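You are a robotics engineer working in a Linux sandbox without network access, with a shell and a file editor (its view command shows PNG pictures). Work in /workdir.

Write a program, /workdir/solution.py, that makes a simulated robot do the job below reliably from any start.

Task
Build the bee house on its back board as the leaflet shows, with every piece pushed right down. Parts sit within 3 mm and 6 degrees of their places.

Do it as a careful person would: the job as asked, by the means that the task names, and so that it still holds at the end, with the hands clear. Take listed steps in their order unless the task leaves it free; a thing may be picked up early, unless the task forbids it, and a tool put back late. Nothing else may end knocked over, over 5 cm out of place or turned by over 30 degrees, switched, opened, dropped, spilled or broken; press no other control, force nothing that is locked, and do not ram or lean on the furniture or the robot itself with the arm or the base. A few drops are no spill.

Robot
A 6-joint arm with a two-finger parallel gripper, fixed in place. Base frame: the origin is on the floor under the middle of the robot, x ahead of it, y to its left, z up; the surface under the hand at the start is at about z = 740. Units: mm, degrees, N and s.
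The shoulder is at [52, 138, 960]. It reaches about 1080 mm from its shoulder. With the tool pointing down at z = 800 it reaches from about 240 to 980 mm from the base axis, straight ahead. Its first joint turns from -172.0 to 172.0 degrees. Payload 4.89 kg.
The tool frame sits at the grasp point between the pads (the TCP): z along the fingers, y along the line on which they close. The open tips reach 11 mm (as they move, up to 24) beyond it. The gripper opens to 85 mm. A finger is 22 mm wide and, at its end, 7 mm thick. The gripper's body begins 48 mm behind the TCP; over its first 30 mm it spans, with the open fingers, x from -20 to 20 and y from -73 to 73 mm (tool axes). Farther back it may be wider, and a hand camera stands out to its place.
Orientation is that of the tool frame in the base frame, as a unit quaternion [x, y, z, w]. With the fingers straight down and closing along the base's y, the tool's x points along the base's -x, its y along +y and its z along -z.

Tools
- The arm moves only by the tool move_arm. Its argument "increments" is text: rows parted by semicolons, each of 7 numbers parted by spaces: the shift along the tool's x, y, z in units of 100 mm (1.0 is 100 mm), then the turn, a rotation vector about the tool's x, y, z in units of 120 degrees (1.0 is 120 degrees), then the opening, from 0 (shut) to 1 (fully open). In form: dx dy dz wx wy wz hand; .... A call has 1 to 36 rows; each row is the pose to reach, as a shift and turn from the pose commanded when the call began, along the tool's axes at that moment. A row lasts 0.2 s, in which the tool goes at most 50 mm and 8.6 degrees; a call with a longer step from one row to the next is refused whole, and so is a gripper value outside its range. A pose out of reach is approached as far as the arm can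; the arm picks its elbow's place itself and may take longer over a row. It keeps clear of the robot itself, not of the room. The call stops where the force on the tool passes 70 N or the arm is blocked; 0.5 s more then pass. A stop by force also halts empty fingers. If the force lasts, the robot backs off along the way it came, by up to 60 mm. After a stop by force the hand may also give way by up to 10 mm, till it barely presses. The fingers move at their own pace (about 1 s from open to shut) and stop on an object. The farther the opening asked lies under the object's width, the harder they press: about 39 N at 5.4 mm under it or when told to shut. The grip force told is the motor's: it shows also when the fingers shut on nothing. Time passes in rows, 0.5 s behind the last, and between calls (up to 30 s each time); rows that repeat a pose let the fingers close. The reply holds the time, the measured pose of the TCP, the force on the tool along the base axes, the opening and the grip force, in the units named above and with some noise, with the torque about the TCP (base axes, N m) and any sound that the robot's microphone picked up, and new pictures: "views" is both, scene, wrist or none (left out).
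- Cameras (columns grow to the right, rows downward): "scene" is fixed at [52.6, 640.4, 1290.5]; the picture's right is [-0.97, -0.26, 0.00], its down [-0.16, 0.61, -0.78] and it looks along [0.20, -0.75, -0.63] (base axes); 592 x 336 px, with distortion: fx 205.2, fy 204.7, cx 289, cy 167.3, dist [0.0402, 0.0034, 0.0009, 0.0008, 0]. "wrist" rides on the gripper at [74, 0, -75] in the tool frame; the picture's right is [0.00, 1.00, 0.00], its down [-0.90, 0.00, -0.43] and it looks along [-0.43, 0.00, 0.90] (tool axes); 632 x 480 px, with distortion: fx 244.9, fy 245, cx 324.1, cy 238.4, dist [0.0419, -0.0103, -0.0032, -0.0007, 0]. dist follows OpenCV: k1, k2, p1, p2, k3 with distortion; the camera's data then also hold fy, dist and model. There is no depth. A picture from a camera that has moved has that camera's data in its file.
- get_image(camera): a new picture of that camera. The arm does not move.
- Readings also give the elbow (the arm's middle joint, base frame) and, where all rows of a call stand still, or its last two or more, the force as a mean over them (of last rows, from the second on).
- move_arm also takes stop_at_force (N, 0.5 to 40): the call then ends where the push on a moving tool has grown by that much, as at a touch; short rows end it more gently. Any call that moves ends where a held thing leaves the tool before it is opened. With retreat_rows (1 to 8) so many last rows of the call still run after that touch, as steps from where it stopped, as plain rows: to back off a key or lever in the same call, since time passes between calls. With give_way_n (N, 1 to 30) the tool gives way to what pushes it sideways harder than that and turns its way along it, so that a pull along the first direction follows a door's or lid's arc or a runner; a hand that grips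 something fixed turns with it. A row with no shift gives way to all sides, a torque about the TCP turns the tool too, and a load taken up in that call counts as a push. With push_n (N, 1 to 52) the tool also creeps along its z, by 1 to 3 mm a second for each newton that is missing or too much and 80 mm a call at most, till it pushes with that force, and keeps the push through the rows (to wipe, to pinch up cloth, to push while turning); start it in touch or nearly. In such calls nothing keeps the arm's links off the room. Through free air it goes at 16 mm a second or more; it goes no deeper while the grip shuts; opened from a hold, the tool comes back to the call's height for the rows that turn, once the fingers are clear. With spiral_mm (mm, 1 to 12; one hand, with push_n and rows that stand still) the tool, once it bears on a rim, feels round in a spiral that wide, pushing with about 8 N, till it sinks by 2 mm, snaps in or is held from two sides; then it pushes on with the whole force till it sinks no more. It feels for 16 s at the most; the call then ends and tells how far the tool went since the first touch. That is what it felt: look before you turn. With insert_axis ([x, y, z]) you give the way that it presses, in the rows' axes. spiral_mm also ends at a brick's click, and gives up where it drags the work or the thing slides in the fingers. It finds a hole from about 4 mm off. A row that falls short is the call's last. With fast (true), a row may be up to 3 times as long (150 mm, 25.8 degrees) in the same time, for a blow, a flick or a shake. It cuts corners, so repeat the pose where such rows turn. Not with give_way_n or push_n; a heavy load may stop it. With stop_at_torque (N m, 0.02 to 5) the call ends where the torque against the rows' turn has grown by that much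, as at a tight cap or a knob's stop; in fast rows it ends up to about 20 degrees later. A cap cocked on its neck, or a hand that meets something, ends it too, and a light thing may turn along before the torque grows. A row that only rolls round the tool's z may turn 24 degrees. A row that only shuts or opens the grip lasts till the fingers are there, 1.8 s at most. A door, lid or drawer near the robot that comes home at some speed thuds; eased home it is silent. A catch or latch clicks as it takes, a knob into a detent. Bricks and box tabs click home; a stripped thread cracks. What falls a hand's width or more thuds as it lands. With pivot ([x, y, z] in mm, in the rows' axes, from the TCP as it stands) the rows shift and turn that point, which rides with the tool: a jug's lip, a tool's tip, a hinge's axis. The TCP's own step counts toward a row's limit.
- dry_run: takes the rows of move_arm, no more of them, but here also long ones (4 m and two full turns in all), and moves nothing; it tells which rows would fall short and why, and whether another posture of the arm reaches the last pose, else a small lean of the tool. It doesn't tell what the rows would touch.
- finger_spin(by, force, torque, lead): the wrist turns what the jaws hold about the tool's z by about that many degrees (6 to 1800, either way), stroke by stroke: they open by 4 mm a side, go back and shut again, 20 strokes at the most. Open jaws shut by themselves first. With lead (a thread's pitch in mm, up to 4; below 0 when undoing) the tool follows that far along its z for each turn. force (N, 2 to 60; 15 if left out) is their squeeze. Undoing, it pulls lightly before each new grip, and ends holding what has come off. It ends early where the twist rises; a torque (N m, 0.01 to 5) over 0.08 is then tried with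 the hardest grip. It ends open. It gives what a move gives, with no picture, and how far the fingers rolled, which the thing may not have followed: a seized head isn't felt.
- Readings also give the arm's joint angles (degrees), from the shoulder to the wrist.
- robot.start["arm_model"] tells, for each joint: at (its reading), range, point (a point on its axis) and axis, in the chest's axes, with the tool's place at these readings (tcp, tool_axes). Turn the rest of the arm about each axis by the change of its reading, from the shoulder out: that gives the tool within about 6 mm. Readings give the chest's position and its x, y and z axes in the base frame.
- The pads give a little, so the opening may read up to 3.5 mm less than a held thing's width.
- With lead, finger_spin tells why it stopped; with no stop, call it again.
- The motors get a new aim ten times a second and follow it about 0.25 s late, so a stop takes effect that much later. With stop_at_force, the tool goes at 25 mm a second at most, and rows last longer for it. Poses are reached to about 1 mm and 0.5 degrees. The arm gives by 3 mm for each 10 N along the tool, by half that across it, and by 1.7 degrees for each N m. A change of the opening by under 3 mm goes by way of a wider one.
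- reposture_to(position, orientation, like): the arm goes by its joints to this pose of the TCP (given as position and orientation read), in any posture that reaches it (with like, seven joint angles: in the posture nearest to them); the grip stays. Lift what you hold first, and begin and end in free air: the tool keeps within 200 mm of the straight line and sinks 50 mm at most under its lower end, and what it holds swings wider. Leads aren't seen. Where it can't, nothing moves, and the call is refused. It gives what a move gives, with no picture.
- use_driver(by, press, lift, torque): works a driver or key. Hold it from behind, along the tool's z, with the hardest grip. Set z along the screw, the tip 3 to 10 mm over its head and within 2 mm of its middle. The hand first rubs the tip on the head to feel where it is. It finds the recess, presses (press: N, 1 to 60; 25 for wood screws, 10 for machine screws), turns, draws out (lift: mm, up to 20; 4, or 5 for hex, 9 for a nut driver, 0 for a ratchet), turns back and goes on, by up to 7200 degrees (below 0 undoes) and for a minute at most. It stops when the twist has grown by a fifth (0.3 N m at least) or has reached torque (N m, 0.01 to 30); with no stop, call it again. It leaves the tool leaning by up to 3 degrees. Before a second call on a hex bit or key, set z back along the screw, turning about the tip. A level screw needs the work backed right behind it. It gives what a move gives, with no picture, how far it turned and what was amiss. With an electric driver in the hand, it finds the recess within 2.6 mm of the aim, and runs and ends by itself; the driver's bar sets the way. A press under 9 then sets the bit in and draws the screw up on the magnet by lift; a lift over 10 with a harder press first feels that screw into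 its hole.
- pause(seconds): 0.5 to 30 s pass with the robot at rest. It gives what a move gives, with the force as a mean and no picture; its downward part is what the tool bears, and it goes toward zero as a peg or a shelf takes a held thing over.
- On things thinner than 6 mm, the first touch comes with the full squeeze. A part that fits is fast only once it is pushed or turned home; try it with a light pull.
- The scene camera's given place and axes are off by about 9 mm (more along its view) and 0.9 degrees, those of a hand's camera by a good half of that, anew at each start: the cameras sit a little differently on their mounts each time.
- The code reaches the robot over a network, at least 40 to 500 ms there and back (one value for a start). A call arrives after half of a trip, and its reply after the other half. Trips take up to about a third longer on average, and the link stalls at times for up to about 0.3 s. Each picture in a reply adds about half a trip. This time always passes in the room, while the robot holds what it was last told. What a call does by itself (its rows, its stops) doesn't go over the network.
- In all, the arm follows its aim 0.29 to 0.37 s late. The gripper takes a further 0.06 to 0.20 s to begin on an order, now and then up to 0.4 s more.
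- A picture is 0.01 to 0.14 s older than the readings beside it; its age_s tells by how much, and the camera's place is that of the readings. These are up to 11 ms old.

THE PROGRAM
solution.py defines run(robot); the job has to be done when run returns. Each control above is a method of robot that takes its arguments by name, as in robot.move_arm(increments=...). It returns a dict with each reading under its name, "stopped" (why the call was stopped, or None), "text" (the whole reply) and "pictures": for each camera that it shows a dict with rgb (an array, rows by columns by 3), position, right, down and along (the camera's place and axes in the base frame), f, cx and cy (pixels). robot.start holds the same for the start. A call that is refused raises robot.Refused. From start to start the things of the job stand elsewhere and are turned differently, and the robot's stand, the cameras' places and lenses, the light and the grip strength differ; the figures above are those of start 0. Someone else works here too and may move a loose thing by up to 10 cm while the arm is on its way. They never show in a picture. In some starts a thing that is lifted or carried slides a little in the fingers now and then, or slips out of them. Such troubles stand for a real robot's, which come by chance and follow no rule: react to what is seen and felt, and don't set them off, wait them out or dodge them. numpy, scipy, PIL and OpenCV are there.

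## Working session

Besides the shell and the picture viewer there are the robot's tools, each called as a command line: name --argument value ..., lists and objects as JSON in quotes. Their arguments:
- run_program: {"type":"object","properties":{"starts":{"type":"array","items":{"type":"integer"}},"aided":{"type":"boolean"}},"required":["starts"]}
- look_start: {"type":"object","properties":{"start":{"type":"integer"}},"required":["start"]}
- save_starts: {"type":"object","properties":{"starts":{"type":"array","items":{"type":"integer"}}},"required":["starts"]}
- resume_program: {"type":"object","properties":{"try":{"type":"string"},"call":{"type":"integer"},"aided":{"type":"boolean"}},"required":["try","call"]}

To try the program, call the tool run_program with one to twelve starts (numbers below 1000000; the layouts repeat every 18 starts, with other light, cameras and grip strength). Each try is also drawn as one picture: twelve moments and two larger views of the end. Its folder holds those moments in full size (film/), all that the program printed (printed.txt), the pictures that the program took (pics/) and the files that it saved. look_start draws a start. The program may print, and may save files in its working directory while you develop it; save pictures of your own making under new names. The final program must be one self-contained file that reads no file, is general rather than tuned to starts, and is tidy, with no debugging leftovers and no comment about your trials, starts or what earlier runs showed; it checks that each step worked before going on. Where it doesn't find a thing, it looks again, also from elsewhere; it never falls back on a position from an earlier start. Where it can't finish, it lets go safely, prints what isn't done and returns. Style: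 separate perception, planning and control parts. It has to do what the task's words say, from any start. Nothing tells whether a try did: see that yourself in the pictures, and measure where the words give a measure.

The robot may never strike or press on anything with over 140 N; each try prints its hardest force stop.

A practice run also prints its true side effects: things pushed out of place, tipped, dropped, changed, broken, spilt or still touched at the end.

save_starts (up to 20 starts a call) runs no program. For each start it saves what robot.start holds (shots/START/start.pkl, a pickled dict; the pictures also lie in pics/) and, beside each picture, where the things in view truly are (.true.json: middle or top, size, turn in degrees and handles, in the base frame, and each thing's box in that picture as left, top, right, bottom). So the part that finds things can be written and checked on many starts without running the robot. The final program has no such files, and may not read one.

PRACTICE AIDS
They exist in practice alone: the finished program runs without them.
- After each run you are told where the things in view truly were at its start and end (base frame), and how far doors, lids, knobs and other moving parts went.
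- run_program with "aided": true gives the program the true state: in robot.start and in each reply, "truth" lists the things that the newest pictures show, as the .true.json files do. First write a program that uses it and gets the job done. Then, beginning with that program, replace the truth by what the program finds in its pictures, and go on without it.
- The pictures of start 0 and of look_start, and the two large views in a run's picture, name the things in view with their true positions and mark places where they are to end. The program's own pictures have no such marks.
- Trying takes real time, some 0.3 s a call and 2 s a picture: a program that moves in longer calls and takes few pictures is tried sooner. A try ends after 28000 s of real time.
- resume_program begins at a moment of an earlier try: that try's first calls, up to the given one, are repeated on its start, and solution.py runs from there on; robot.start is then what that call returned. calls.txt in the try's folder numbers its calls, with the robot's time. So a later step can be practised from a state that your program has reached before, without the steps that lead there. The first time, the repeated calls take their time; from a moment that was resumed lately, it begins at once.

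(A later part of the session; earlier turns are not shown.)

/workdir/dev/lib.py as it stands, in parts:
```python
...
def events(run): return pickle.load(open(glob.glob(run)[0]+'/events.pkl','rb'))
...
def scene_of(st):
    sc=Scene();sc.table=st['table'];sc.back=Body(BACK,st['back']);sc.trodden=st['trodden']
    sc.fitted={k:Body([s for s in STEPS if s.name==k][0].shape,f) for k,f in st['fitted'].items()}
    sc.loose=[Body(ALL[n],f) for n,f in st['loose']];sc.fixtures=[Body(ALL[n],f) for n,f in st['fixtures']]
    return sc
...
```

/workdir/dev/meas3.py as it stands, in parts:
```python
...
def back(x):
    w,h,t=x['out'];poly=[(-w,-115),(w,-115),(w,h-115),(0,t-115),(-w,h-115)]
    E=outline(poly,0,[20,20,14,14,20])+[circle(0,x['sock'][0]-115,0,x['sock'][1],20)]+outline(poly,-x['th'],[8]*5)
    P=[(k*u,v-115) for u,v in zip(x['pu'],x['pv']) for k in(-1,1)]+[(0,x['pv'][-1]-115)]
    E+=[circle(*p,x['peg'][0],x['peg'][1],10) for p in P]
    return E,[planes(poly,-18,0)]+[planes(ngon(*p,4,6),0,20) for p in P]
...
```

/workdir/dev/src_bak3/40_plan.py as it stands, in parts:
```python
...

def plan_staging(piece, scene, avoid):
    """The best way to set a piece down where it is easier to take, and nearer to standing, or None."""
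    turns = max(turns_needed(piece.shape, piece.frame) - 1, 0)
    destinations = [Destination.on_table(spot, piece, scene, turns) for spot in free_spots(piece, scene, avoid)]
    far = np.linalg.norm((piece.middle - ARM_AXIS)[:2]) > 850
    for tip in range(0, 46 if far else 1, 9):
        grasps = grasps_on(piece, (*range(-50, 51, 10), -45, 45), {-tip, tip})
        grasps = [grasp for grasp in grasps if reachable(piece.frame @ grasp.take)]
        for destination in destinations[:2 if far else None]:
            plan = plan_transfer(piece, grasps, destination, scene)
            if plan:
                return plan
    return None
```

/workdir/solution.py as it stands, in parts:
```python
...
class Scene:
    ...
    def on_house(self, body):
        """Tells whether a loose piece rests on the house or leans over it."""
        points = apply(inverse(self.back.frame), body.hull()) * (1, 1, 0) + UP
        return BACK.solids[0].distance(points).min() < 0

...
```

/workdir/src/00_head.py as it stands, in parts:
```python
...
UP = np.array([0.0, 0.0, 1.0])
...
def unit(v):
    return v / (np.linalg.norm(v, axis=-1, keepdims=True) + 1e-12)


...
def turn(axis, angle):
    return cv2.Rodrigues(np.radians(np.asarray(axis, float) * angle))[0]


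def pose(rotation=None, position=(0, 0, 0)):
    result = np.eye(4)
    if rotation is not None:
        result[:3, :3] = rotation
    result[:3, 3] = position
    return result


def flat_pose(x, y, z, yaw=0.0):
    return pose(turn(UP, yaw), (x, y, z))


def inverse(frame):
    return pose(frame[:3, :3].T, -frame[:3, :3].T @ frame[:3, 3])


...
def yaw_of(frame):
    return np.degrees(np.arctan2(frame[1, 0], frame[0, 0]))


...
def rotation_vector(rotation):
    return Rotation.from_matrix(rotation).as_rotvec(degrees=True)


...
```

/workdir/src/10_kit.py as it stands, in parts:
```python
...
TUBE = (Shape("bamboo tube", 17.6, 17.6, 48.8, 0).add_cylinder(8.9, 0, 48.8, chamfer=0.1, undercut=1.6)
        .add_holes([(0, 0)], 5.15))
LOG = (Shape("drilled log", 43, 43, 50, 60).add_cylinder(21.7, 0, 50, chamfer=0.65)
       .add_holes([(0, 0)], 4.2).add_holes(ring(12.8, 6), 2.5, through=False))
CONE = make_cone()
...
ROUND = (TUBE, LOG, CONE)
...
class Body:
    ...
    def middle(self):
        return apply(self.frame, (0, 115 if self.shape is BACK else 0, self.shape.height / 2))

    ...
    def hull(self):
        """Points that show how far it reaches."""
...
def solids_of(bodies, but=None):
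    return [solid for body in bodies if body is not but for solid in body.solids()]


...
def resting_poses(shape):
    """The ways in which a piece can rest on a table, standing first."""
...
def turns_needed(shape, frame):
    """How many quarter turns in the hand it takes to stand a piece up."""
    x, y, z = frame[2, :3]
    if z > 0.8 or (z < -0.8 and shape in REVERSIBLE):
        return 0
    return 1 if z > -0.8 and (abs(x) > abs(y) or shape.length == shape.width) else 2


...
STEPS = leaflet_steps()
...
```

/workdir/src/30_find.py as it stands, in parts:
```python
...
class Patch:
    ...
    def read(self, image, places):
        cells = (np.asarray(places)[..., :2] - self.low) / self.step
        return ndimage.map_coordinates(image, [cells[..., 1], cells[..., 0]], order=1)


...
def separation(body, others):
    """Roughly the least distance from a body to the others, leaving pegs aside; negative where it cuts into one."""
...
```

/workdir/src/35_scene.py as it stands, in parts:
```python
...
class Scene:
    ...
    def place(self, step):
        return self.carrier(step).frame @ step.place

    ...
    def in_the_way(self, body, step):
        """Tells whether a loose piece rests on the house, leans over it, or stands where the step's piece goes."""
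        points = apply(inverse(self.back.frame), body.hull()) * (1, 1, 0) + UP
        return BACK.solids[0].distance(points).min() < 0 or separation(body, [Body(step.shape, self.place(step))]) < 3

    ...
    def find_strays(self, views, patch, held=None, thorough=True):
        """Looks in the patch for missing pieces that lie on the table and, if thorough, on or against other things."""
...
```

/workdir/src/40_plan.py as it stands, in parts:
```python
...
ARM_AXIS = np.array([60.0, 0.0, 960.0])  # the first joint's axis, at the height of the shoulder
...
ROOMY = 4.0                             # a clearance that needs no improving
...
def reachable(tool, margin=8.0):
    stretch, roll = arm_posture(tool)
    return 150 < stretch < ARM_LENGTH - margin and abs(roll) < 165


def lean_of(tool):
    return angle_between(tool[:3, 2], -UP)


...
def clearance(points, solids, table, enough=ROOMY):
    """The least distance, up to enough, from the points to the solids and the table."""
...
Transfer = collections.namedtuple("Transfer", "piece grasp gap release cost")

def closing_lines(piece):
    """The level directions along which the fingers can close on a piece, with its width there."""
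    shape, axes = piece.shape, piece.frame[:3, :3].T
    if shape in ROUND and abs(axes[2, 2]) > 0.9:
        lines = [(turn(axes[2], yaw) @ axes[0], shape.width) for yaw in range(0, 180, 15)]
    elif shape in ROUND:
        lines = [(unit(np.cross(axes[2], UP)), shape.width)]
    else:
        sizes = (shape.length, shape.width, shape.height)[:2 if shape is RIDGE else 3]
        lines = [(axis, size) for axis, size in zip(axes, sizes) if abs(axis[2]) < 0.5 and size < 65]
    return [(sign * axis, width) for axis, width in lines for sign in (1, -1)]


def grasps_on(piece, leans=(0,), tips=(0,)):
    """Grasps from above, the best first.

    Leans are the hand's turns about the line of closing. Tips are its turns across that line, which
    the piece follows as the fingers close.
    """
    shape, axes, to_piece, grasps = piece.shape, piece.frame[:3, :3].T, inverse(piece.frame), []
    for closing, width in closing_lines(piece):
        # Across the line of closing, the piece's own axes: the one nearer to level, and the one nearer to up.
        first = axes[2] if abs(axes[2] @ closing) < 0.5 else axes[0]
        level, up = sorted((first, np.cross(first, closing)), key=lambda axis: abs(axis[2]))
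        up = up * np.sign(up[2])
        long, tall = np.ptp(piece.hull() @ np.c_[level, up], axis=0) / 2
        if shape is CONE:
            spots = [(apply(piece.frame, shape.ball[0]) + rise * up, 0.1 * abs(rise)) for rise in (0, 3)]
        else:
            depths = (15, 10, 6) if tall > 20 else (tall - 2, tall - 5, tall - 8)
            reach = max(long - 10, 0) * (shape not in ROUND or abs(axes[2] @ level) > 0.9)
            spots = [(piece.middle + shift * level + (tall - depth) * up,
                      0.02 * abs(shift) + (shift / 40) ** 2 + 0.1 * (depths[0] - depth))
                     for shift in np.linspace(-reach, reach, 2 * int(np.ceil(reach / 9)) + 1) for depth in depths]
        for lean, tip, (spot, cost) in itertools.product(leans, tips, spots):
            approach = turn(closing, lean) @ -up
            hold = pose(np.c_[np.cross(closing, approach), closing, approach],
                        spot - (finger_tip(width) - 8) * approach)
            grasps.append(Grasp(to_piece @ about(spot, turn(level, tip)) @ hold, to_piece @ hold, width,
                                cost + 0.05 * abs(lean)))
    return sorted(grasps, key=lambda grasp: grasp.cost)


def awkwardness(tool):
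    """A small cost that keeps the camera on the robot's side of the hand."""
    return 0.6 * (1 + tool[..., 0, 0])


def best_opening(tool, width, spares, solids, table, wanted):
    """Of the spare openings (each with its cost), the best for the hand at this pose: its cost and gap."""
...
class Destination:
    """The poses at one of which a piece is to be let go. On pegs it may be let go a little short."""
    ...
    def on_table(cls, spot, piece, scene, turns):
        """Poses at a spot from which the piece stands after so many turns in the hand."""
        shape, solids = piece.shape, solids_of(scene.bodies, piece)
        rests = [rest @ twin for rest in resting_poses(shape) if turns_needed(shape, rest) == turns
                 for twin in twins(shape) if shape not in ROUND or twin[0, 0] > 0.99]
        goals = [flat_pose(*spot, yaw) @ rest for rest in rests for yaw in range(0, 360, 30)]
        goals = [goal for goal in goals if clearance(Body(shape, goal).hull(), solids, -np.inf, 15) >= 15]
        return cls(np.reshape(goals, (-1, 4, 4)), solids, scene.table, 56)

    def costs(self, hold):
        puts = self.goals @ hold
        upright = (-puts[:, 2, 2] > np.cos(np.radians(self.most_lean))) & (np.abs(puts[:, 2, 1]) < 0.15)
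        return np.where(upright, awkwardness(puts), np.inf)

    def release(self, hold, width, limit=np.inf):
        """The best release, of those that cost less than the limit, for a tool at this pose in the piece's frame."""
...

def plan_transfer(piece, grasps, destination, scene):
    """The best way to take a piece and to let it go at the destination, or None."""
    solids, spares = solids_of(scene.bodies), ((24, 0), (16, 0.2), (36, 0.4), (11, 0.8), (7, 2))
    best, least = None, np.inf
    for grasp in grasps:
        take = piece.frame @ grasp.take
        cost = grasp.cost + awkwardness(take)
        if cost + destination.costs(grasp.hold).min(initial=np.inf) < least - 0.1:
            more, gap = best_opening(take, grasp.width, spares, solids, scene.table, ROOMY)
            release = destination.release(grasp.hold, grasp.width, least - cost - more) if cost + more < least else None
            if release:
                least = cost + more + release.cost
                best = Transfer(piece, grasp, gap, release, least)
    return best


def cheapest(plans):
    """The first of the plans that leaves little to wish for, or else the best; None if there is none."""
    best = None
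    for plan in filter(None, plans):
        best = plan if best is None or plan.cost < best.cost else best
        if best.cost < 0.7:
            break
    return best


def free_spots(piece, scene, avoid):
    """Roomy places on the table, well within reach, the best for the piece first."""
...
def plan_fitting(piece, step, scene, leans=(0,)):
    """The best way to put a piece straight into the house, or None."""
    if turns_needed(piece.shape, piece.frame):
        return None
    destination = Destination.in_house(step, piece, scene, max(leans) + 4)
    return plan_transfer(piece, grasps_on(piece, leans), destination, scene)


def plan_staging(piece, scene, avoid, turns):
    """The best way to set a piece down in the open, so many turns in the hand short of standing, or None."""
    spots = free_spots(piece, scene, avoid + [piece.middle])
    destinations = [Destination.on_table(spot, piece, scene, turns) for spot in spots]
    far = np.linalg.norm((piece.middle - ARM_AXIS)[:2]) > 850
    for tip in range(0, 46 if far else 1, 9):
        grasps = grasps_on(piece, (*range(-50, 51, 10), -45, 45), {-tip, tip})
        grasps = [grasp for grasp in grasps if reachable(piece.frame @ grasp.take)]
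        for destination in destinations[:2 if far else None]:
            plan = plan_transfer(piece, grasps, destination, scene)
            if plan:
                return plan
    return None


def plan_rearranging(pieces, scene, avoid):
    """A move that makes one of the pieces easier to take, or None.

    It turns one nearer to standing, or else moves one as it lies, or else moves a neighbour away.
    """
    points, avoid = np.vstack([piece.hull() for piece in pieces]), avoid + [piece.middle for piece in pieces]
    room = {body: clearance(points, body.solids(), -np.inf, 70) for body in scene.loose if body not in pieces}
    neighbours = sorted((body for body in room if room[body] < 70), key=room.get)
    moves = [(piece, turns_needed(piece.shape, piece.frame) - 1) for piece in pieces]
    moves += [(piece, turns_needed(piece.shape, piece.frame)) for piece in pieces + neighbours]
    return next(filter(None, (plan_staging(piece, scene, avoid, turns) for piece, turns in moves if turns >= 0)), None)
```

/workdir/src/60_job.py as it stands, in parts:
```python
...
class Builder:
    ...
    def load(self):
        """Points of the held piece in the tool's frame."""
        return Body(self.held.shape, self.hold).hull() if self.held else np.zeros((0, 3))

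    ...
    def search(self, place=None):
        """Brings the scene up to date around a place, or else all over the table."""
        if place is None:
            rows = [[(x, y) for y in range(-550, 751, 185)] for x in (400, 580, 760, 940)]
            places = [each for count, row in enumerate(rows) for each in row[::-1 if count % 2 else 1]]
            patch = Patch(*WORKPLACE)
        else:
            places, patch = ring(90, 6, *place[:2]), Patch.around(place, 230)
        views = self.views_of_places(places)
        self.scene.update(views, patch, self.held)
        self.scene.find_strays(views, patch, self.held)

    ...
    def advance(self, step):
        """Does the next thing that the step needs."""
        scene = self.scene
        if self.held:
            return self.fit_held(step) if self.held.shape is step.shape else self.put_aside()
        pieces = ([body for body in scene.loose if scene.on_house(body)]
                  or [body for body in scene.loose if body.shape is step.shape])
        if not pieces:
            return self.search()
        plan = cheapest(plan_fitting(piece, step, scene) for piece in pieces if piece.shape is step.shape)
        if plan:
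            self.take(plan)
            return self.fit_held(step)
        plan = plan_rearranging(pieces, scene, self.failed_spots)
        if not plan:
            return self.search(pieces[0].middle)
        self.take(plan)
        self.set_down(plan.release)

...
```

```bash
cd /workdir; cat dev/t16.py dev/t8.py dev/t2.py; head -30 dev/proto.py; ls runs/011_start52; sed -n 150,190p runs/011_start52/trace.txt | cut -c1-220
```

```text
exec(open('/workdir/dev/lib.py').read())
L,E,m=run_of('runs/010_start39')
e=[e for e in E if e['kind']=='advance' and e['n']>=234][0];sc=scene_of(e['scene'])
P=[b for b in sc.loose if sc.on_house(b)];print([(b.shape.name,b.middle,b.frame[2,:3]) for b in P])
t=time.time();p=plan_rearranging(P,sc,[np.zeros(2)]);print(time.time()-t)
if p: print(p.piece.shape.name,lean_of(p.piece.frame@p.grasp.take),p.gap,p.cost,p.release)
exec(open('dev/lib.py').read())
import json
NAMES={s.name:s for s in list(PIECES)+[BACK,RACK,LEAFLET]}
def scene_of(s):
    sc=Scene();S=pickle.load(open(f'shots/{s}/start.pkl','rb'))
    try:
        B=[Body(NAMES[n],f) for n,f in pickle.load(open(f'dev/world{s+18}.pkl','rb'))[1]]
    except Exception: B=[]
    T={}
    for f in glob.glob(f'shots/{s}/pics/*.true.json'):
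        for t in json.load(open(f))['things']: T[tuple(t['centre'])]=t
    for b in truth_bodies(T.values()):
        if not any(np.linalg.norm(b.middle-x.middle)<5 for x in B): B.append(b)
    sc.back=[b for b in B if b.shape is BACK][0];sc.table=sc.back.frame[2,3]
    sc.fixtures=[b for b in B if b.shape in(RACK,LEAFLET)];sc.loose=[b for b in B if b.shape in PIECES]
    sc.trodden=[b.middle[:2] for b in B if b.shape is not LEAFLET]
    return sc
def desc(p,piece):
    t=piece.frame@p.grasp.take
    return f"c{p.cost:.1f}/o{p.gap-p.grasp.width:.0f}/f{p.release.gap-p.grasp.width:.0f}/x{p.grasp.hold[0,3]:.0f}/z{p.grasp.hold[2,3]:.0f}/s{p.release.short:.0f}/T{np.linalg.norm(rotation_vector((inverse(p.grasp.hold)@p.grasp.take)[:3,:3])):.0f}"+(f"/L{lean_of(t):.0f}" if lean_of(t)>1 else '')
if __name__=='__main__':
  for s in map(int,sys.argv[1:]):
    sc=scene_of(s);out=[];t0=time.time()
    for st in leaflet_steps():
        c=[b for b in sc.loose if b.shape is st.shape]
        if not c:
            sc.fitted[st.name]=Body(st.shape,sc.place(st));continue
        P=[(plan_fitting(b,st,sc),b) for b in c];P=[x for x in P if x[0]]
        w=''
        if not P:
            b=c[0];p=plan_staging(b,sc,[])
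            if not p: out.append(f'{st.name}:NONE{b.middle.round()}y{yaw_of(b.frame):.0f}');sc.loose.remove(b);sc.fitted[st.name]=Body(st.shape,sc.place(st));continue
            w=f'STAGE[{desc(p,b)} {b.middle[:2].round()}->{p.release.goal[:2,3].round()}]';b.frame=p.release.goal;P=[(plan_fitting(b,st,sc),b)]
            if not P[0][0]: out.append(st.name+w+'NONE2');sc.loose.remove(b);sc.fitted[st.name]=Body(st.shape,sc.place(st));continue
        p,b=min(P,key=lambda x:x[0].cost)
        if w or p.cost>1.5 or s==3: out.append(f'{st.name}:{w}{desc(p,b)}')
        sc.loose.remove(b);b.frame=p.release.goal;sc.fitted[st.name]=b
    print(s,f'{time.time()-t0:.0f}s',' '.join(out),flush=True)
exec(open('dev/lib.py').read())
ims=[]
for s in map(int,sys.argv[1:]):
    L,V,m=load(f'runs/005_start{s}')
    t=time.time();calibrate_on_fingers(V[:14]);sc=Scene()
    t0=time.time();sc.find_back_board(V[:14]);t1=time.time()
    ok=sc.calibrate(V);t2=time.time();sc.find_all(V);t3=time.time()
    print(s,ok,m.correction[:3,3],sc.table,{k.name:n for k,n in sc.missing().items()},'t',round(t0-t),round(t1-t0),round(t2-t1),round(t3-t2),[(b.shape.name,b.frame[:3,3],round(yaw_of(b.frame))) for b in sc.fixtures])
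    print('  ',' '.join(f'{b.shape.name[:5]}:{b.quality:.2f}' for b in sc.bodies))
    for T in truth_bodies(L[0]['truth']):
        d=min([np.linalg.norm(b.middle-T.middle) for b in sc.bodies if b.shape is T.shape]+[99])
        if d>1.5: print('   MISS',T.shape.name,T.middle,d)
    for b in sc.fixtures: b.quality=1
    ims.append(draw(V[14],sc.bodies,s=1))
    pickle.dump((m.correction,[(b.shape.name,b.frame) for b in sc.bodies]),open(f'dev/world{s}.pkl','wb'))
mont(ims,3,f'dev/a{sys.argv[1]}.png')
import copy
def without_edges(view, bodies):
    view = copy.copy(view)
    mask = np.ones(view.rgb.shape[:2], np.float32)
    solids = solids_of(bodies)
    for body in bodies:
        points, tangents, _, _ = visible_edges(view, body, solids)
        if len(points):
            ends = view.project(points[:, None] + tangents[:, None] * np.array([-4.0, 4.0])[:, None])
            ends = ends[view.inside(ends, 0).all(axis=1)]
            cv2.polylines(mask, list(np.round(ends).astype(np.int32)), False, 0.0, 4)
    view.counts = mask
    return view

def maps(self, views, height):
        points = np.dstack([self.tiles, np.full(self.tiles.shape[:2], height)])
        for view in views:
            away = np.linalg.norm(points - view.eye, axis=2)
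            steep = (view.eye[2] - height) / away
            seen = steep > 0.45
            if seen.any():
                seen[seen] = view.sees(points[seen], hand_margin=4)
            seen = ndimage.binary_erosion(seen, border_value=1)
            if seen.any():
                tiles = ndimage.find_objects(seen.astype(int))[0]
                window = tuple(slice(s.start * self.TILE, s.stop * self.TILE) for s in tiles)
                worth, pixels = (cv2.resize(values.astype(np.float32), None, fx=self.TILE, fy=self.TILE)
                                 for values in ((seen * steep * (300 / away) ** 2)[tiles], view.project(points[tiles])))
                yield window, view.sample(view.smooth, pixels), worth, view.sample(view.counts, pixels) if hasattr(view,'counts') else 1
def blend(self, views, height, rate, kind=np.float32):
calls.txt
events.pkl
film
film.png
log.pks
pics
printed.txt
solution.py
trace.txt
93 t=344.1 n=8 {'stop_at_force': 9.0} p=[574.4, 143.4, 813.8] F=[0.2, 1.0, 0.7] gap=18.0 g=29.2 stopped in row 8: the force on the tool changed by as much a 
   # lowered 0.58 [0.09 0.71 0.58]
94 t=347.0 n=7 {} p=[574.2, 143.5, 857.9] F=[0.1, 0.2, 0.0] gap=28.5 g=0.2  
   # after True [ 0.42 -0.    0.  ] 0.85
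   # ===== left log
   # plan drilled log [ 444.15 -235.44  765.2 ] hold [ 0.    0.   48.71] lean 0.00 gap 67 to [654.12 221.11 758.2 ] [ 0. 53.  0.] 0.00
95 t=351.2 n=13 {} p=[444.3, -235.2, 858.9] F=[0.4, -0.4, -0.5] gap=67.4 g=0.0  
96 t=355.1 n=13 {'stop_at_force': 6.0} p=[444.5, -234.7, 804.5] F=[0.2, 0.2, -0.1] gap=67.4 g=0.0  
97 t=357.1 n=4 {'stop_at_force': 6.0} p=[444.8, -235.2, 788.5] F=[0.2, -0.6, -1.1] gap=67.4 g=0.0  
98 t=359.4 n=1 {} p=[444.8, -235.2, 788.6] F=[-0.2, -0.2, 0.6] gap=0.2 g=22.5  
99 t=361.6 n=1 {} p=[444.8, -235.2, 788.5] F=[0.1, 0.1, -0.9] gap=66.3 g=0.1  
   # SETBACK the fingers missed the drilled log [ 444.48 -234.99  765.2 ]
100 t=364.4 n=8 {} p=[444.0, -235.5, 857.7] F=[0.5, 0.6, 0.9] gap=66.5 g=0.1  
101 t=367.1 n=7 {} p=[552.8, -235.0, 949.6] F=[0.2, -0.3, 0.0] gap=85.0 g=0.1  
102 t=369.6 n=6 {} p=[507.3, -157.3, 948.7] F=[0.3, -0.2, 0.6] gap=85.0 g=0.0  
103 t=372.1 n=6 {} p=[417.8, -156.5, 948.3] F=[-0.4, -0.4, -0.5] gap=85.0 g=0.1  
104 t=374.6 n=6 {} p=[372.0, -234.6, 948.5] F=[-0.7, 0.0, 0.3] gap=85.0 g=0.0  
105 t=377.1 n=6 {} p=[417.7, -313.1, 948.7] F=[0.1, 0.4, -0.2] gap=85.0 g=0.0  
106 t=379.6 n=6 {} p=[508.0, -312.8, 948.5] F=[-0.4, -0.1, 0.0] gap=85.0 g=0.1  
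   # not shown drilled log [ 444.48 -234.99  765.2 ] 0.03 589.00
   # searched [ 444.48 -234.99  765.2 ] missing {} new [] house [651.15 191.4  749.2 ]
   # ===== left log
   # plan drilled log [ 588.73 -166.93  765.2 ] hold [ 0.    0.   48.71] lean 0.00 gap 67 to [654.47 221.81 758.2 ] [ 0.   53.    0.01] 0.05
107 t=383.9 n=8 {} p=[589.0, -167.0, 858.8] F=[0.1, 0.0, 0.6] gap=67.2 g=0.1  
108 t=387.8 n=13 {'stop_at_force': 6.0} p=[589.1, -167.3, 804.9] F=[0.3, 0.4, -0.7] gap=67.2 g=0.1  
109 t=389.6 n=4 {'stop_at_force': 6.0} p=[588.6, -167.1, 789.0] F=[-0.9, -0.1, 0.2] gap=67.2 g=0.0  
110 t=391.7 n=1 {} p=[588.7, -167.1, 789.1] F=[0.5, -0.5, -0.4] gap=40.5 g=28.3  
   # took moved [-0.05 -0.18  0.  ] q 1.00 miss [0.01 0.   0.19]
111 t=397.8 n=25 {} p=[655.1, 222.0, 880.9] F=[0.1, -0.3, 0.1] gap=40.5 g=28.9  
   # hold [ 0.16  0.12 -1.01] [ 0.09 -0.25 -0.04]
   # place [-0.02 -1.08  0.  ] 0.05 carrier q 0.86 130.25
112 t=401.6 n=10 {'stop_at_force': 6.0} p=[654.7, 221.4, 840.7] F=[0.4, 0.2, -0.8] gap=40.5 g=29.2  
113 t=403.3 n=3 {'stop_at_force': 6.0} p=[654.9, 219.5, 831.5] F=[0.0, 0.1, 0.9] gap=40.5 g=28.6  
114 t=406.0 n=8 {'stop_at_force': 9.0} p=[654.9, 220.5, 807.2] F=[-0.5, 0.8, 0.3] gap=40.5 g=29.2 stopped in row 8: the force on the tool changed by as much a 
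   # lowered 1.11 [ 0.21 -0.04  1.11]
115 t=408.9 n=7 {} p=[654.4, 220.5, 857.4] F=[0.9, 0.1, 0.4] gap=50.8 g=0.0  
   # after True [0.26 0.   0.3 ] 1.00
   # ===== right log
   # plan drilled log [ 388.65 -270.96  765.2 ] hold [ 0.    0.   48.71] lean 0.00 gap 67 to [659.77 160.6  758.2 ] [ 0.   53.    0.06] 0.13
116 t=414.1 n=17 {} p=[390.0, -272.4, 859.1] F=[0.4, -0.9, -0.1] gap=66.8 g=0.1  
117 t=418.1 n=13 {'stop_at_force': 6.0} p=[391.1, -272.0, 804.2] F=[-0.1, -0.1, -0.6] gap=66.8 g=0.1  
```

```bash
cd /workdir && cp -r src dev/src_bak5 && python3 - <<'EOF'
import re
p='src/40_plan.py';s=open(p).read()
old=s[s.index('def closing_lines'):s.index('def grasps_on')]
new='''def closing_lines(piece):
    """The directions, level enough, along which the fingers can close on a piece, with its width there."""
    shape, axes = piece.shape, piece.frame[:3, :3].T
    if shape in ROUND and abs(axes[2, 2]) > 0.9:
        lines = [(turn(axes[2], yaw) @ axes[0], shape.width) for yaw in range(0, 180, 15)]
    elif shape in ROUND:
        lines = [(unit(np.cross(axes[2], UP)), shape.width), (axes[2], shape.height)][:1 if shape is CONE else 2]
    else:
        lines = zip(axes, (shape.length, shape.width, shape.height))
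    return [(sign * axis, width) for axis, width in lines for sign in (1, -1) if abs(axis[2]) < 0.72 and width < 65]


'''
s=s.replace(old,new)
s=s.replace('''        first = axes[2] if abs(axes[2] @ closing) < 0.5 else axes[0]
''','''        endwise = abs(axes[2] @ closing) > 0.5
        first = axes[2] if not endwise else unit(np.cross(closing, UP)) if shape in ROUND else axes[0]
''')
s=s.replace('''        rests = [rest @ twin for rest in resting_poses(shape) if turns_needed(shape, rest) == turns
                 for twin in twins(shape) if shape not in ROUND or twin[0, 0] > 0.99]
''','''        rests = [rest @ twin for rest in resting_poses(shape) if turns_needed(shape, rest) == turns
                 for twin in twins(shape) if shape not in ROUND or twin[0, 0] > 0.99]
        if shape in ROUND:      # it keeps the same side up, however it has rolled
            rests = [rest @ pose(turn(UP, yaw_of(rest[2:0:-1].T) - yaw_of(piece.frame[2:0:-1].T))) for rest in rests]
''')
old=s[s.index('    moves = [(piece, turns_needed'):]
new='''    moves = [(piece, turns) for turns in range(3) for piece in pieces if turns <= turns_needed(piece.shape, piece.frame)]
    moves += [(piece, turns_needed(piece.shape, piece.frame)) for piece in neighbours]
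    return next(filter(None, (plan_staging(piece, scene, avoid, turns) for piece, turns in moves)), None)
'''
s=s.replace(old,new)
open(p,'w').write(s)
p='src/60_job.py';s=open(p).read()
s=s.replace('scene.on_house(body)','scene.in_the_way(body, step)')
s=s.replace('self.scene.find_strays(views, patch, self.held)','self.scene.find_strays(views, patch, self.held, thorough=place is not None)')
open(p,'w').write(s)
EOF
cat > dev/t21.py <<'EOF'
exec(open('/workdir/dev/lib.py').read())
def desc(p):
    if not p: return None
    t=p.piece.frame@p.grasp.take
    return f"{p.piece.shape.name} w{p.grasp.width:.0f} c{p.cost:.1f} o{p.gap-p.grasp.width:.0f} lean{lean_of(t):.0f} tip{np.linalg.norm(rotation_vector((inverse(p.grasp.hold)@p.grasp.take)[:3,:3])):.0f} -> {p.release.goal[:3,3].round()} turns {turns_needed(p.piece.shape,p.release.goal)} putlean {lean_of(p.release.goal@p.grasp.hold):.0f}"
def solve(sc,step,verbose=True):
    out=[]
    for k in range(6):
        pieces=[b for b in sc.loose if sc.in_the_way(b,step)] or [b for b in sc.loose if b.shape is step.shape]
        p=cheapest(plan_fitting(b,step,sc) for b in pieces if b.shape is step.shape)
        if p: out.append('FIT '+desc(p));return True,out
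        p=plan_rearranging(pieces,sc,[np.zeros(2)])
        out.append(desc(p))
        if not p: return False,out
        p.piece.frame=p.release.goal
    return False,out
if __name__=='__main__':
    S=[(f,scene_of(pickle.load(open(f,'rb')))) for f in sorted(glob.glob('dev/case_*.pkl'))]
    E=events('runs/011_start52');S.append(('52',scene_of([e for e in E if e['kind']=='advance' and e['n']>=140][0]['scene'])))
    for f,sc in S:
        step=next(s for s in STEPS if s.name not in sc.fitted)
        if step.shape in(LOG,TUBE):
            sc.loose=[b for b in sc.loose if b.shape is not step.shape or b.frame[2,2]<0.9]
        t=time.time();print(f,step.name,[(b.middle.round(),b.frame[2,:3]) for b in sc.loose if b.shape is step.shape]);print('   ',solve(sc,step),round(time.time()-t),flush=True)
EOF
python3 dev/t21.py
```

```text
dev/case_010_start39_227.pkl ridge post [(array([669., 261., 782.]), array([-0.86,  0.45,  0.26]))]
    (True, ['ridge post w55 c2.7 o24 lean17 tip0 -> [750. 378. 748.] turns 1 putlean 20', 'ridge post w16 c3.6 o24 lean40 tip0 -> [700. 400. 795.] turns 0 putlean 50', 'FIT ridge post w16 c0.3 o24 lean0 tip0 -> [695. 276. 813.] turns 0 putlean 0']) 27
dev/case_010_start42_27.pkl nesting block [(array([ 664., -132.,  784.]), array([0.  , 0.21, 0.98]))]
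    (True, ['FIT nesting block w58 c1.1 o24 lean12 tip0 -> [ 666. -132.  758.] turns 0 putlean 0']) 0
dev/case_010_start43_86.pkl bamboo tube 2 [(array([673., 311., 796.]), array([-1.  ,  0.02, -0.04]))]
    (True, ['bamboo tube w18 c3.5 o24 lean42 tip0 -> [550. 275. 740.] turns 0 putlean 50', 'FIT bamboo tube w18 c0.0 o24 lean0 tip0 -> [678. 292. 764.] turns 0 putlean 0']) 2
dev/case_011_start48_112.pkl right log [(array([819.,  30., 762.]), array([-0.15,  0.99,  0.04]))]
    (True, ['drilled log w50 c0.0 o24 lean2 tip0 -> [ 750. -125.  762.] turns 1 putlean 0', 'drilled log w43 c3.3 o24 lean40 tip0 -> [ 675. -100.  740.] turns 0 putlean 50', 'FIT drilled log w43 c0.1 o24 lean0 tip0 -> [687. 271. 758.] turns 0 putlean 0']) 7
dev/case_011_start49_236.pkl floor [(array([654., 379., 768.]), array([-0.  ,  0.5 ,  0.87]))]
    (True, ['FIT floor board w16 c3.8 o24 lean30 tip0 -> [688. 291. 758.] turns 0 putlean 0']) 2
dev/case_011_start50_178.pkl ridge post [(array([841., 454., 748.]), array([-1.,  0.,  0.]))]
    (True, ['ridge post w16 c3.5 o24 lean40 tip0 -> [700. 425. 795.] turns 0 putlean 50', 'FIT ridge post w16 c0.2 o24 lean0 tip0 -> [803. 267. 813.] turns 0 putlean 0']) 1
52 shelf [(array([617., 473., 768.]), array([0., 0., 1.]))]
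    (False, ['side board w16 c0.3 o24 lean0 tip0 -> [500. 450. 740.] turns 0 putlean 0', 'side board w16 c0.3 o24 lean0 tip0 -> [500. -25. 740.] turns 0 putlean 0', 'ridge post w16 c0.0 o24 lean0 tip0 -> [625. 375. 740.] turns 0 putlean 0', None]) 375
```

```bash
cd /workdir && python3 - <<'EOF'
p='src/40_plan.py';s=open(p).read()
old=s[s.index('def plan_transfer'):s.index('def cheapest')]
new='''def plan_transfer(piece, grasps, destinations, scene):
    """The best way to take a piece and to let it go at the first of the destinations that allows it, or None."""
    solids, spares = solids_of(scene.bodies), ((24, 0), (16, 0.2), (36, 0.4), (11, 0.8), (7, 2))
    best, least, openings = None, np.inf, {}
    for destination in destinations:
        for index, grasp in enumerate(grasps):
            take = piece.frame @ grasp.take
            cost = grasp.cost + awkwardness(take)
            if cost + destination.costs(grasp.hold).min(initial=np.inf) < least - 0.1:
                if index not in openings:
                    openings[index] = best_opening(take, grasp.width, spares, solids, scene.table, ROOMY)
                more, gap = openings[index]
                release = cost + more < least and destination.release(grasp.hold, grasp.width, least - cost - more)
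                if release:
                    least = cost + more + release.cost
                    best = Transfer(piece, grasp, gap, release, least)
        if best:
            break
    return best


'''
s=s.replace(old,new)
s=s.replace("plan_transfer(piece, grasps_on(piece, leans), destination, scene)","plan_transfer(piece, grasps_on(piece, leans), [destination], scene)")
old=s[s.index('def plan_staging'):]
new='''def plan_staging(piece, scene, avoid):
    """The best way to set a piece down in the open, as near to standing as can be, or None."""
    spots = free_spots(piece, scene, avoid + [piece.middle])[:3]
    destinations = [Destination.on_table(spot, piece, scene, turns)
                    for turns in range(turns_needed(piece.shape, piece.frame) + 1) for spot in spots]
    far = np.linalg.norm((piece.middle - ARM_AXIS)[:2]) > 850
    for tip in range(0, 46 if far else 1, 9):
        grasps = grasps_on(piece, (*range(-50, 51, 10), -45, 45), {-tip, tip})
        grasps = [grasp for grasp in grasps if reachable(piece.frame @ grasp.take)]
        plan = plan_transfer(piece, grasps, destinations, scene)
        if plan:
            return plan
    return None


def plan_rearranging(pieces, scene, avoid):
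    """A move of one of the pieces, or else of a close neighbour, that makes it easier to take; or None."""
    points, avoid = np.vstack([piece.hull() for piece in pieces]), avoid + [piece.middle for piece in pieces]
    room = {body: clearance(points, body.solids(), -np.inf, 45) for body in scene.loose if body not in pieces}
    neighbours = sorted((body for body in room if room[body] < 45), key=room.get)
    return next(filter(None, (plan_staging(piece, scene, avoid) for piece in pieces + neighbours)), None)
'''
s=s.replace(old,new)
open(p,'w').write(s)
EOF
python3 dev/t21.py
cat > dev/t22.py <<'EOF'
exec(open('/workdir/dev/t21.py').read().split("if __name__")[0])
# Monte-Carlo: a piece dropped near its pick-up place or on its way
rng=np.random.default_rng(int(sys.argv[1]));runs=[r for r in sorted(glob.glob('runs/01[01]_*')) if os.path.exists(r+'/events.pkl')]
for k in range(int(sys.argv[2])):
    r=runs[rng.integers(len(runs))];E=[e for e in events(r) if e['kind']=='advance']
    e=E[rng.integers(len(E))];sc=scene_of(e['scene']);step=[s for s in STEPS if s.name==e['step']][0]
    c=[b for b in sc.loose if b.shape is step.shape]
    if not c or any(b.frame[2,2]<0.99 for b in sc.loose): continue
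    b=c[rng.integers(len(c))];sc.loose=[x for x in sc.loose if x.shape is not step.shape or x is b]
    R=resting_poses(b.shape);a=b.middle;z=sc.place(step)[:3,3]
    for _ in range(200):
        p=a+(z-a)*rng.uniform(0,1)**2+rng.normal(0,45,3);rest=R[rng.integers(len(R))]
        if b.shape in ROUND: rest=rest@pose(turn(UP,rng.uniform(0,360)))
        b.frame=flat_pose(*p[:2],sc.table,rng.uniform(0,360))@rest
        if separation(b,sc.bodies)>0 and np.linalg.norm((b.middle-ARM_AXIS)[:2])<1000: break
    else: continue
    sep=separation(b,sc.bodies);m=b.middle.round();up=b.frame[2,:3].round(1)
    st=dict(table=sc.table,back=sc.back.frame,fitted={k:b.frame for k,b in sc.fitted.items()},loose=[(b.shape.name,b.frame) for b in sc.loose],fixtures=[(b.shape.name,b.frame) for b in sc.fixtures],trodden=sc.trodden)
    t=time.time();ok,out=solve(sc,step)
    print('OK  ' if ok else 'FAIL',len(out),r[5:],b.shape.name,m,up,'sep %.0f'%sep,'%.0fs'%(time.time()-t),out if not ok or len(out)>3 else '',flush=True)
    if not ok: pickle.dump((step.name,st),open(f'dev/fail_{sys.argv[1]}_{k}.pkl','wb'))
EOF
(OMP_NUM_THREADS=1 timeout 500 python3 dev/t22.py 1 200 > dev/o1 2>&1 &  OMP_NUM_THREADS=1 timeout 500 python3 dev/t22.py 2 200 > dev/o2 2>&1; wait); cat dev/o1 dev/o2 | cut -c1-6 | sort | uniq -c; grep -h -E '^FAIL|^OK   [4-9]' dev/o1 dev/o2 | cut -c1-400
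```

```text
dev/case_010_start39_227.pkl ridge post [(array([669., 261., 782.]), array([-0.86,  0.45,  0.26]))]
    (True, ['ridge post w55 c2.7 o24 lean17 tip0 -> [750. 378. 748.] turns 1 putlean 20', 'ridge post w16 c3.6 o24 lean40 tip0 -> [700. 400. 795.] turns 0 putlean 50', 'FIT ridge post w16 c0.3 o24 lean0 tip0 -> [695. 276. 813.] turns 0 putlean 0']) 8
dev/case_010_start42_27.pkl nesting block [(array([ 664., -132.,  784.]), array([0.  , 0.21, 0.98]))]
    (True, ['FIT nesting block w58 c1.1 o24 lean12 tip0 -> [ 666. -132.  758.] turns 0 putlean 0']) 0
dev/case_010_start43_86.pkl bamboo tube 2 [(array([673., 311., 796.]), array([-1.  ,  0.02, -0.04]))]
    (True, ['bamboo tube w18 c3.5 o24 lean42 tip0 -> [550. 275. 740.] turns 0 putlean 50', 'FIT bamboo tube w18 c0.0 o24 lean0 tip0 -> [678. 292. 764.] turns 0 putlean 0']) 2
dev/case_011_start48_112.pkl right log [(array([819.,  30., 762.]), array([-0.15,  0.99,  0.04]))]
    (True, ['drilled log w50 c0.0 o24 lean2 tip0 -> [ 750. -125.  762.] turns 1 putlean 0', 'drilled log w43 c3.3 o24 lean40 tip0 -> [ 675. -100.  740.] turns 0 putlean 50', 'FIT drilled log w43 c0.1 o24 lean0 tip0 -> [687. 271. 758.] turns 0 putlean 0']) 1
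dev/case_011_start49_236.pkl floor [(array([654., 379., 768.]), array([-0.  ,  0.5 ,  0.87]))]
    (True, ['FIT floor board w16 c3.8 o24 lean30 tip0 -> [688. 291. 758.] turns 0 putlean 0']) 1
dev/case_011_start50_178.pkl ridge post [(array([841., 454., 748.]), array([-1.,  0.,  0.]))]
    (True, ['ridge post w16 c3.5 o24 lean40 tip0 -> [700. 425. 795.] turns 0 putlean 50', 'FIT ridge post w16 c0.2 o24 lean0 tip0 -> [803. 267. 813.] turns 0 putlean 0']) 0
52 shelf [(array([617., 473., 768.]), array([0., 0., 1.]))]
    (False, ['side board w16 c0.3 o24 lean0 tip0 -> [500. 450. 740.] turns 0 putlean 0', 'side board w16 c0.3 o24 lean0 tip0 -> [500. -25. 740.] turns 0 putlean 0', 'ridge post w16 c0.0 o24 lean0 tip0 -> [625. 375. 740.] turns 0 putlean 0', None]) 60
      1 FAIL 1
      5 FAIL 6
    139 OK   1
    131 OK   2
     52 OK   3
      3 OK   4
      1 OK   5
FAIL 6 011_start49 pine cone [708. 158. 758.] [-0.4 -0.9 -0.2] sep 25 1s ['pine cone w35 c0.1 o24 lean12 tip0 -> [675. 100. 763.] turns 1 putlean 12', 'pine cone w35 c0.0 o24 lean12 tip0 -> [600.  75. 763.] turns 1 putlean 12', 'pine cone w35 c0.0 o24 lean12 tip0 -> [575. 150. 763.] turns 1 putlean 12', 'pine cone w35 c0.0 o24 lean12 tip0 -> [600.  75. 763.] turns 1 putlean 12', 'pine cone w35 c0.
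FAIL 1 011_start47 ridge post [534. 208. 768.] [0. 0. 1.] sep 3 3s [None]
FAIL 6 011_start47 pine cone [375.  67. 759.] [ 0.6  0.8 -0.2] sep inf 1s ['pine cone w35 c0.3 o24 lean12 tip0 -> [500.  75. 764.] turns 1 putlean 12', 'pine cone w35 c0.0 o24 lean12 tip0 -> [525.  -0. 764.] turns 1 putlean 12', 'pine cone w35 c0.0 o24 lean12 tip0 -> [500. -75. 764.] turns 1 putlean 12', 'pine cone w35 c0.0 o24 lean12 tip0 -> [ 475. -150.  764.] turns 1 putlean 12', 'pine cone w35
FAIL 6 011_start61 pine cone [800. -83. 758.] [-0.9  0.3 -0.2] sep 3 1s ['pine cone w35 c0.7 o24 lean12 tip0 -> [ 750. -150.  764.] turns 1 putlean 12', 'pine cone w35 c0.0 o24 lean12 tip0 -> [ 675. -175.  764.] turns 1 putlean 12', 'pine cone w35 c0.0 o24 lean12 tip0 -> [ 650. -100.  764.] turns 1 putlean 12', 'pine cone w35 c0.0 o24 lean12 tip0 -> [ 625. -175.  764.] turns 1 putlean 12', 'pine c
OK   4 010_start40 drilled log [445. -58. 765.] [-0. -0. -1.] sep 3 1s ['drilled log w43 c8.5 o36 lean40 tip0 -> [475.  25. 762.] turns 1 putlean 50', 'drilled log w43 c0.0 o24 lean0 tip0 -> [550.  75. 762.] turns 1 putlean 0', 'drilled log w43 c2.4 o24 lean40 tip0 -> [450.  25. 740.] turns 0 putlean 50', 'FIT drilled log w43 c0.1 o24 lean0 tip0 -> [597. 356. 758.] turns 0 putlean 0']
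OK   4 010_start39 floor board [652. 467. 748.] [0. 1. 0.] sep 22 4s ['floor board w55 c2.1 o16 lean10 tip0 -> [475.  78. 748.] turns 2 putlean 10', 'floor board w55 c3.0 o24 lean40 tip0 -> [461. -76. 818.] turns 1 putlean 50', 'floor board w16 c2.6 o24 lean40 tip0 -> [475.  50. 795.] turns 0 putlean 50', 'FIT floor board w16 c3.8 o24 lean0 tip0 -> [483. 278. 813.] turns 0 putlean 0']
FAIL 6 010_start39 drilled log [371. 184. 765.] [-0.  0. -1.] sep inf 3s ['drilled log w43 c2.7 o24 lean40 tip0 -> [475. 100. 762.] turns 1 putlean 50', 'drilled log w43 c0.0 o24 lean0 tip0 -> [525.  25. 762.] turns 1 putlean 0', 'drilled log w43 c0.0 o24 lean0 tip0 -> [475. 100. 762.] turns 1 putlean 0', 'drilled log w43 c0.0 o24 lean0 tip0 -> [525.  25. 762.] turns 1 putlean 0', 'drilled log w43
FAIL 6 010_start46 pine cone [710. 177. 758.] [ 0.1 -1.   0.2] sep 1 1s ['pine cone w35 c0.6 o16 lean14 tip0 -> [800. 150. 764.] turns 1 putlean 12', 'pine cone w35 c0.0 o24 lean12 tip0 -> [600.  75. 764.] turns 1 putlean 12', 'pine cone w35 c0.0 o24 lean12 tip0 -> [575.  -0. 764.] turns 1 putlean 12', 'pine cone w35 c0.0 o24 lean12 tip0 -> [500. -25. 764.] turns 1 putlean 12', 'pine cone w35 c0.0
OK   5 011_start54 drilled log [ 827. -142.  765.] [ 0. -0. -1.] sep 4 2s ['drilled log w43 c0.0 o24 lean0 tip0 -> [ 775. -250.  790.] turns 2 putlean 0', 'drilled log w43 c0.0 o24 lean0 tip0 -> [ 625. -200.  790.] turns 2 putlean 0', 'drilled log w43 c2.9 o24 lean50 tip0 -> [ 550. -125.  762.] turns 1 putlean 40', 'drilled log w43 c2.8 o24 lean45 tip0 -> [525. -50. 740.] turns 0 putlean 45', 'FIT
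OK   4 011_start59 drilled log [520. -35. 765.] [-0. -0. -1.] sep inf 1s ['drilled log w43 c2.4 o24 lean40 tip0 -> [475. -75. 761.] turns 1 putlean 50', 'drilled log w43 c0.0 o24 lean0 tip0 -> [525.  -0. 761.] turns 1 putlean 0', 'drilled log w43 c2.4 o24 lean40 tip0 -> [450. -75. 740.] turns 0 putlean 50', 'FIT drilled log w43 c0.2 o24 lean0 tip0 -> [631. 283. 758.] turns 0 putlean 0']
```

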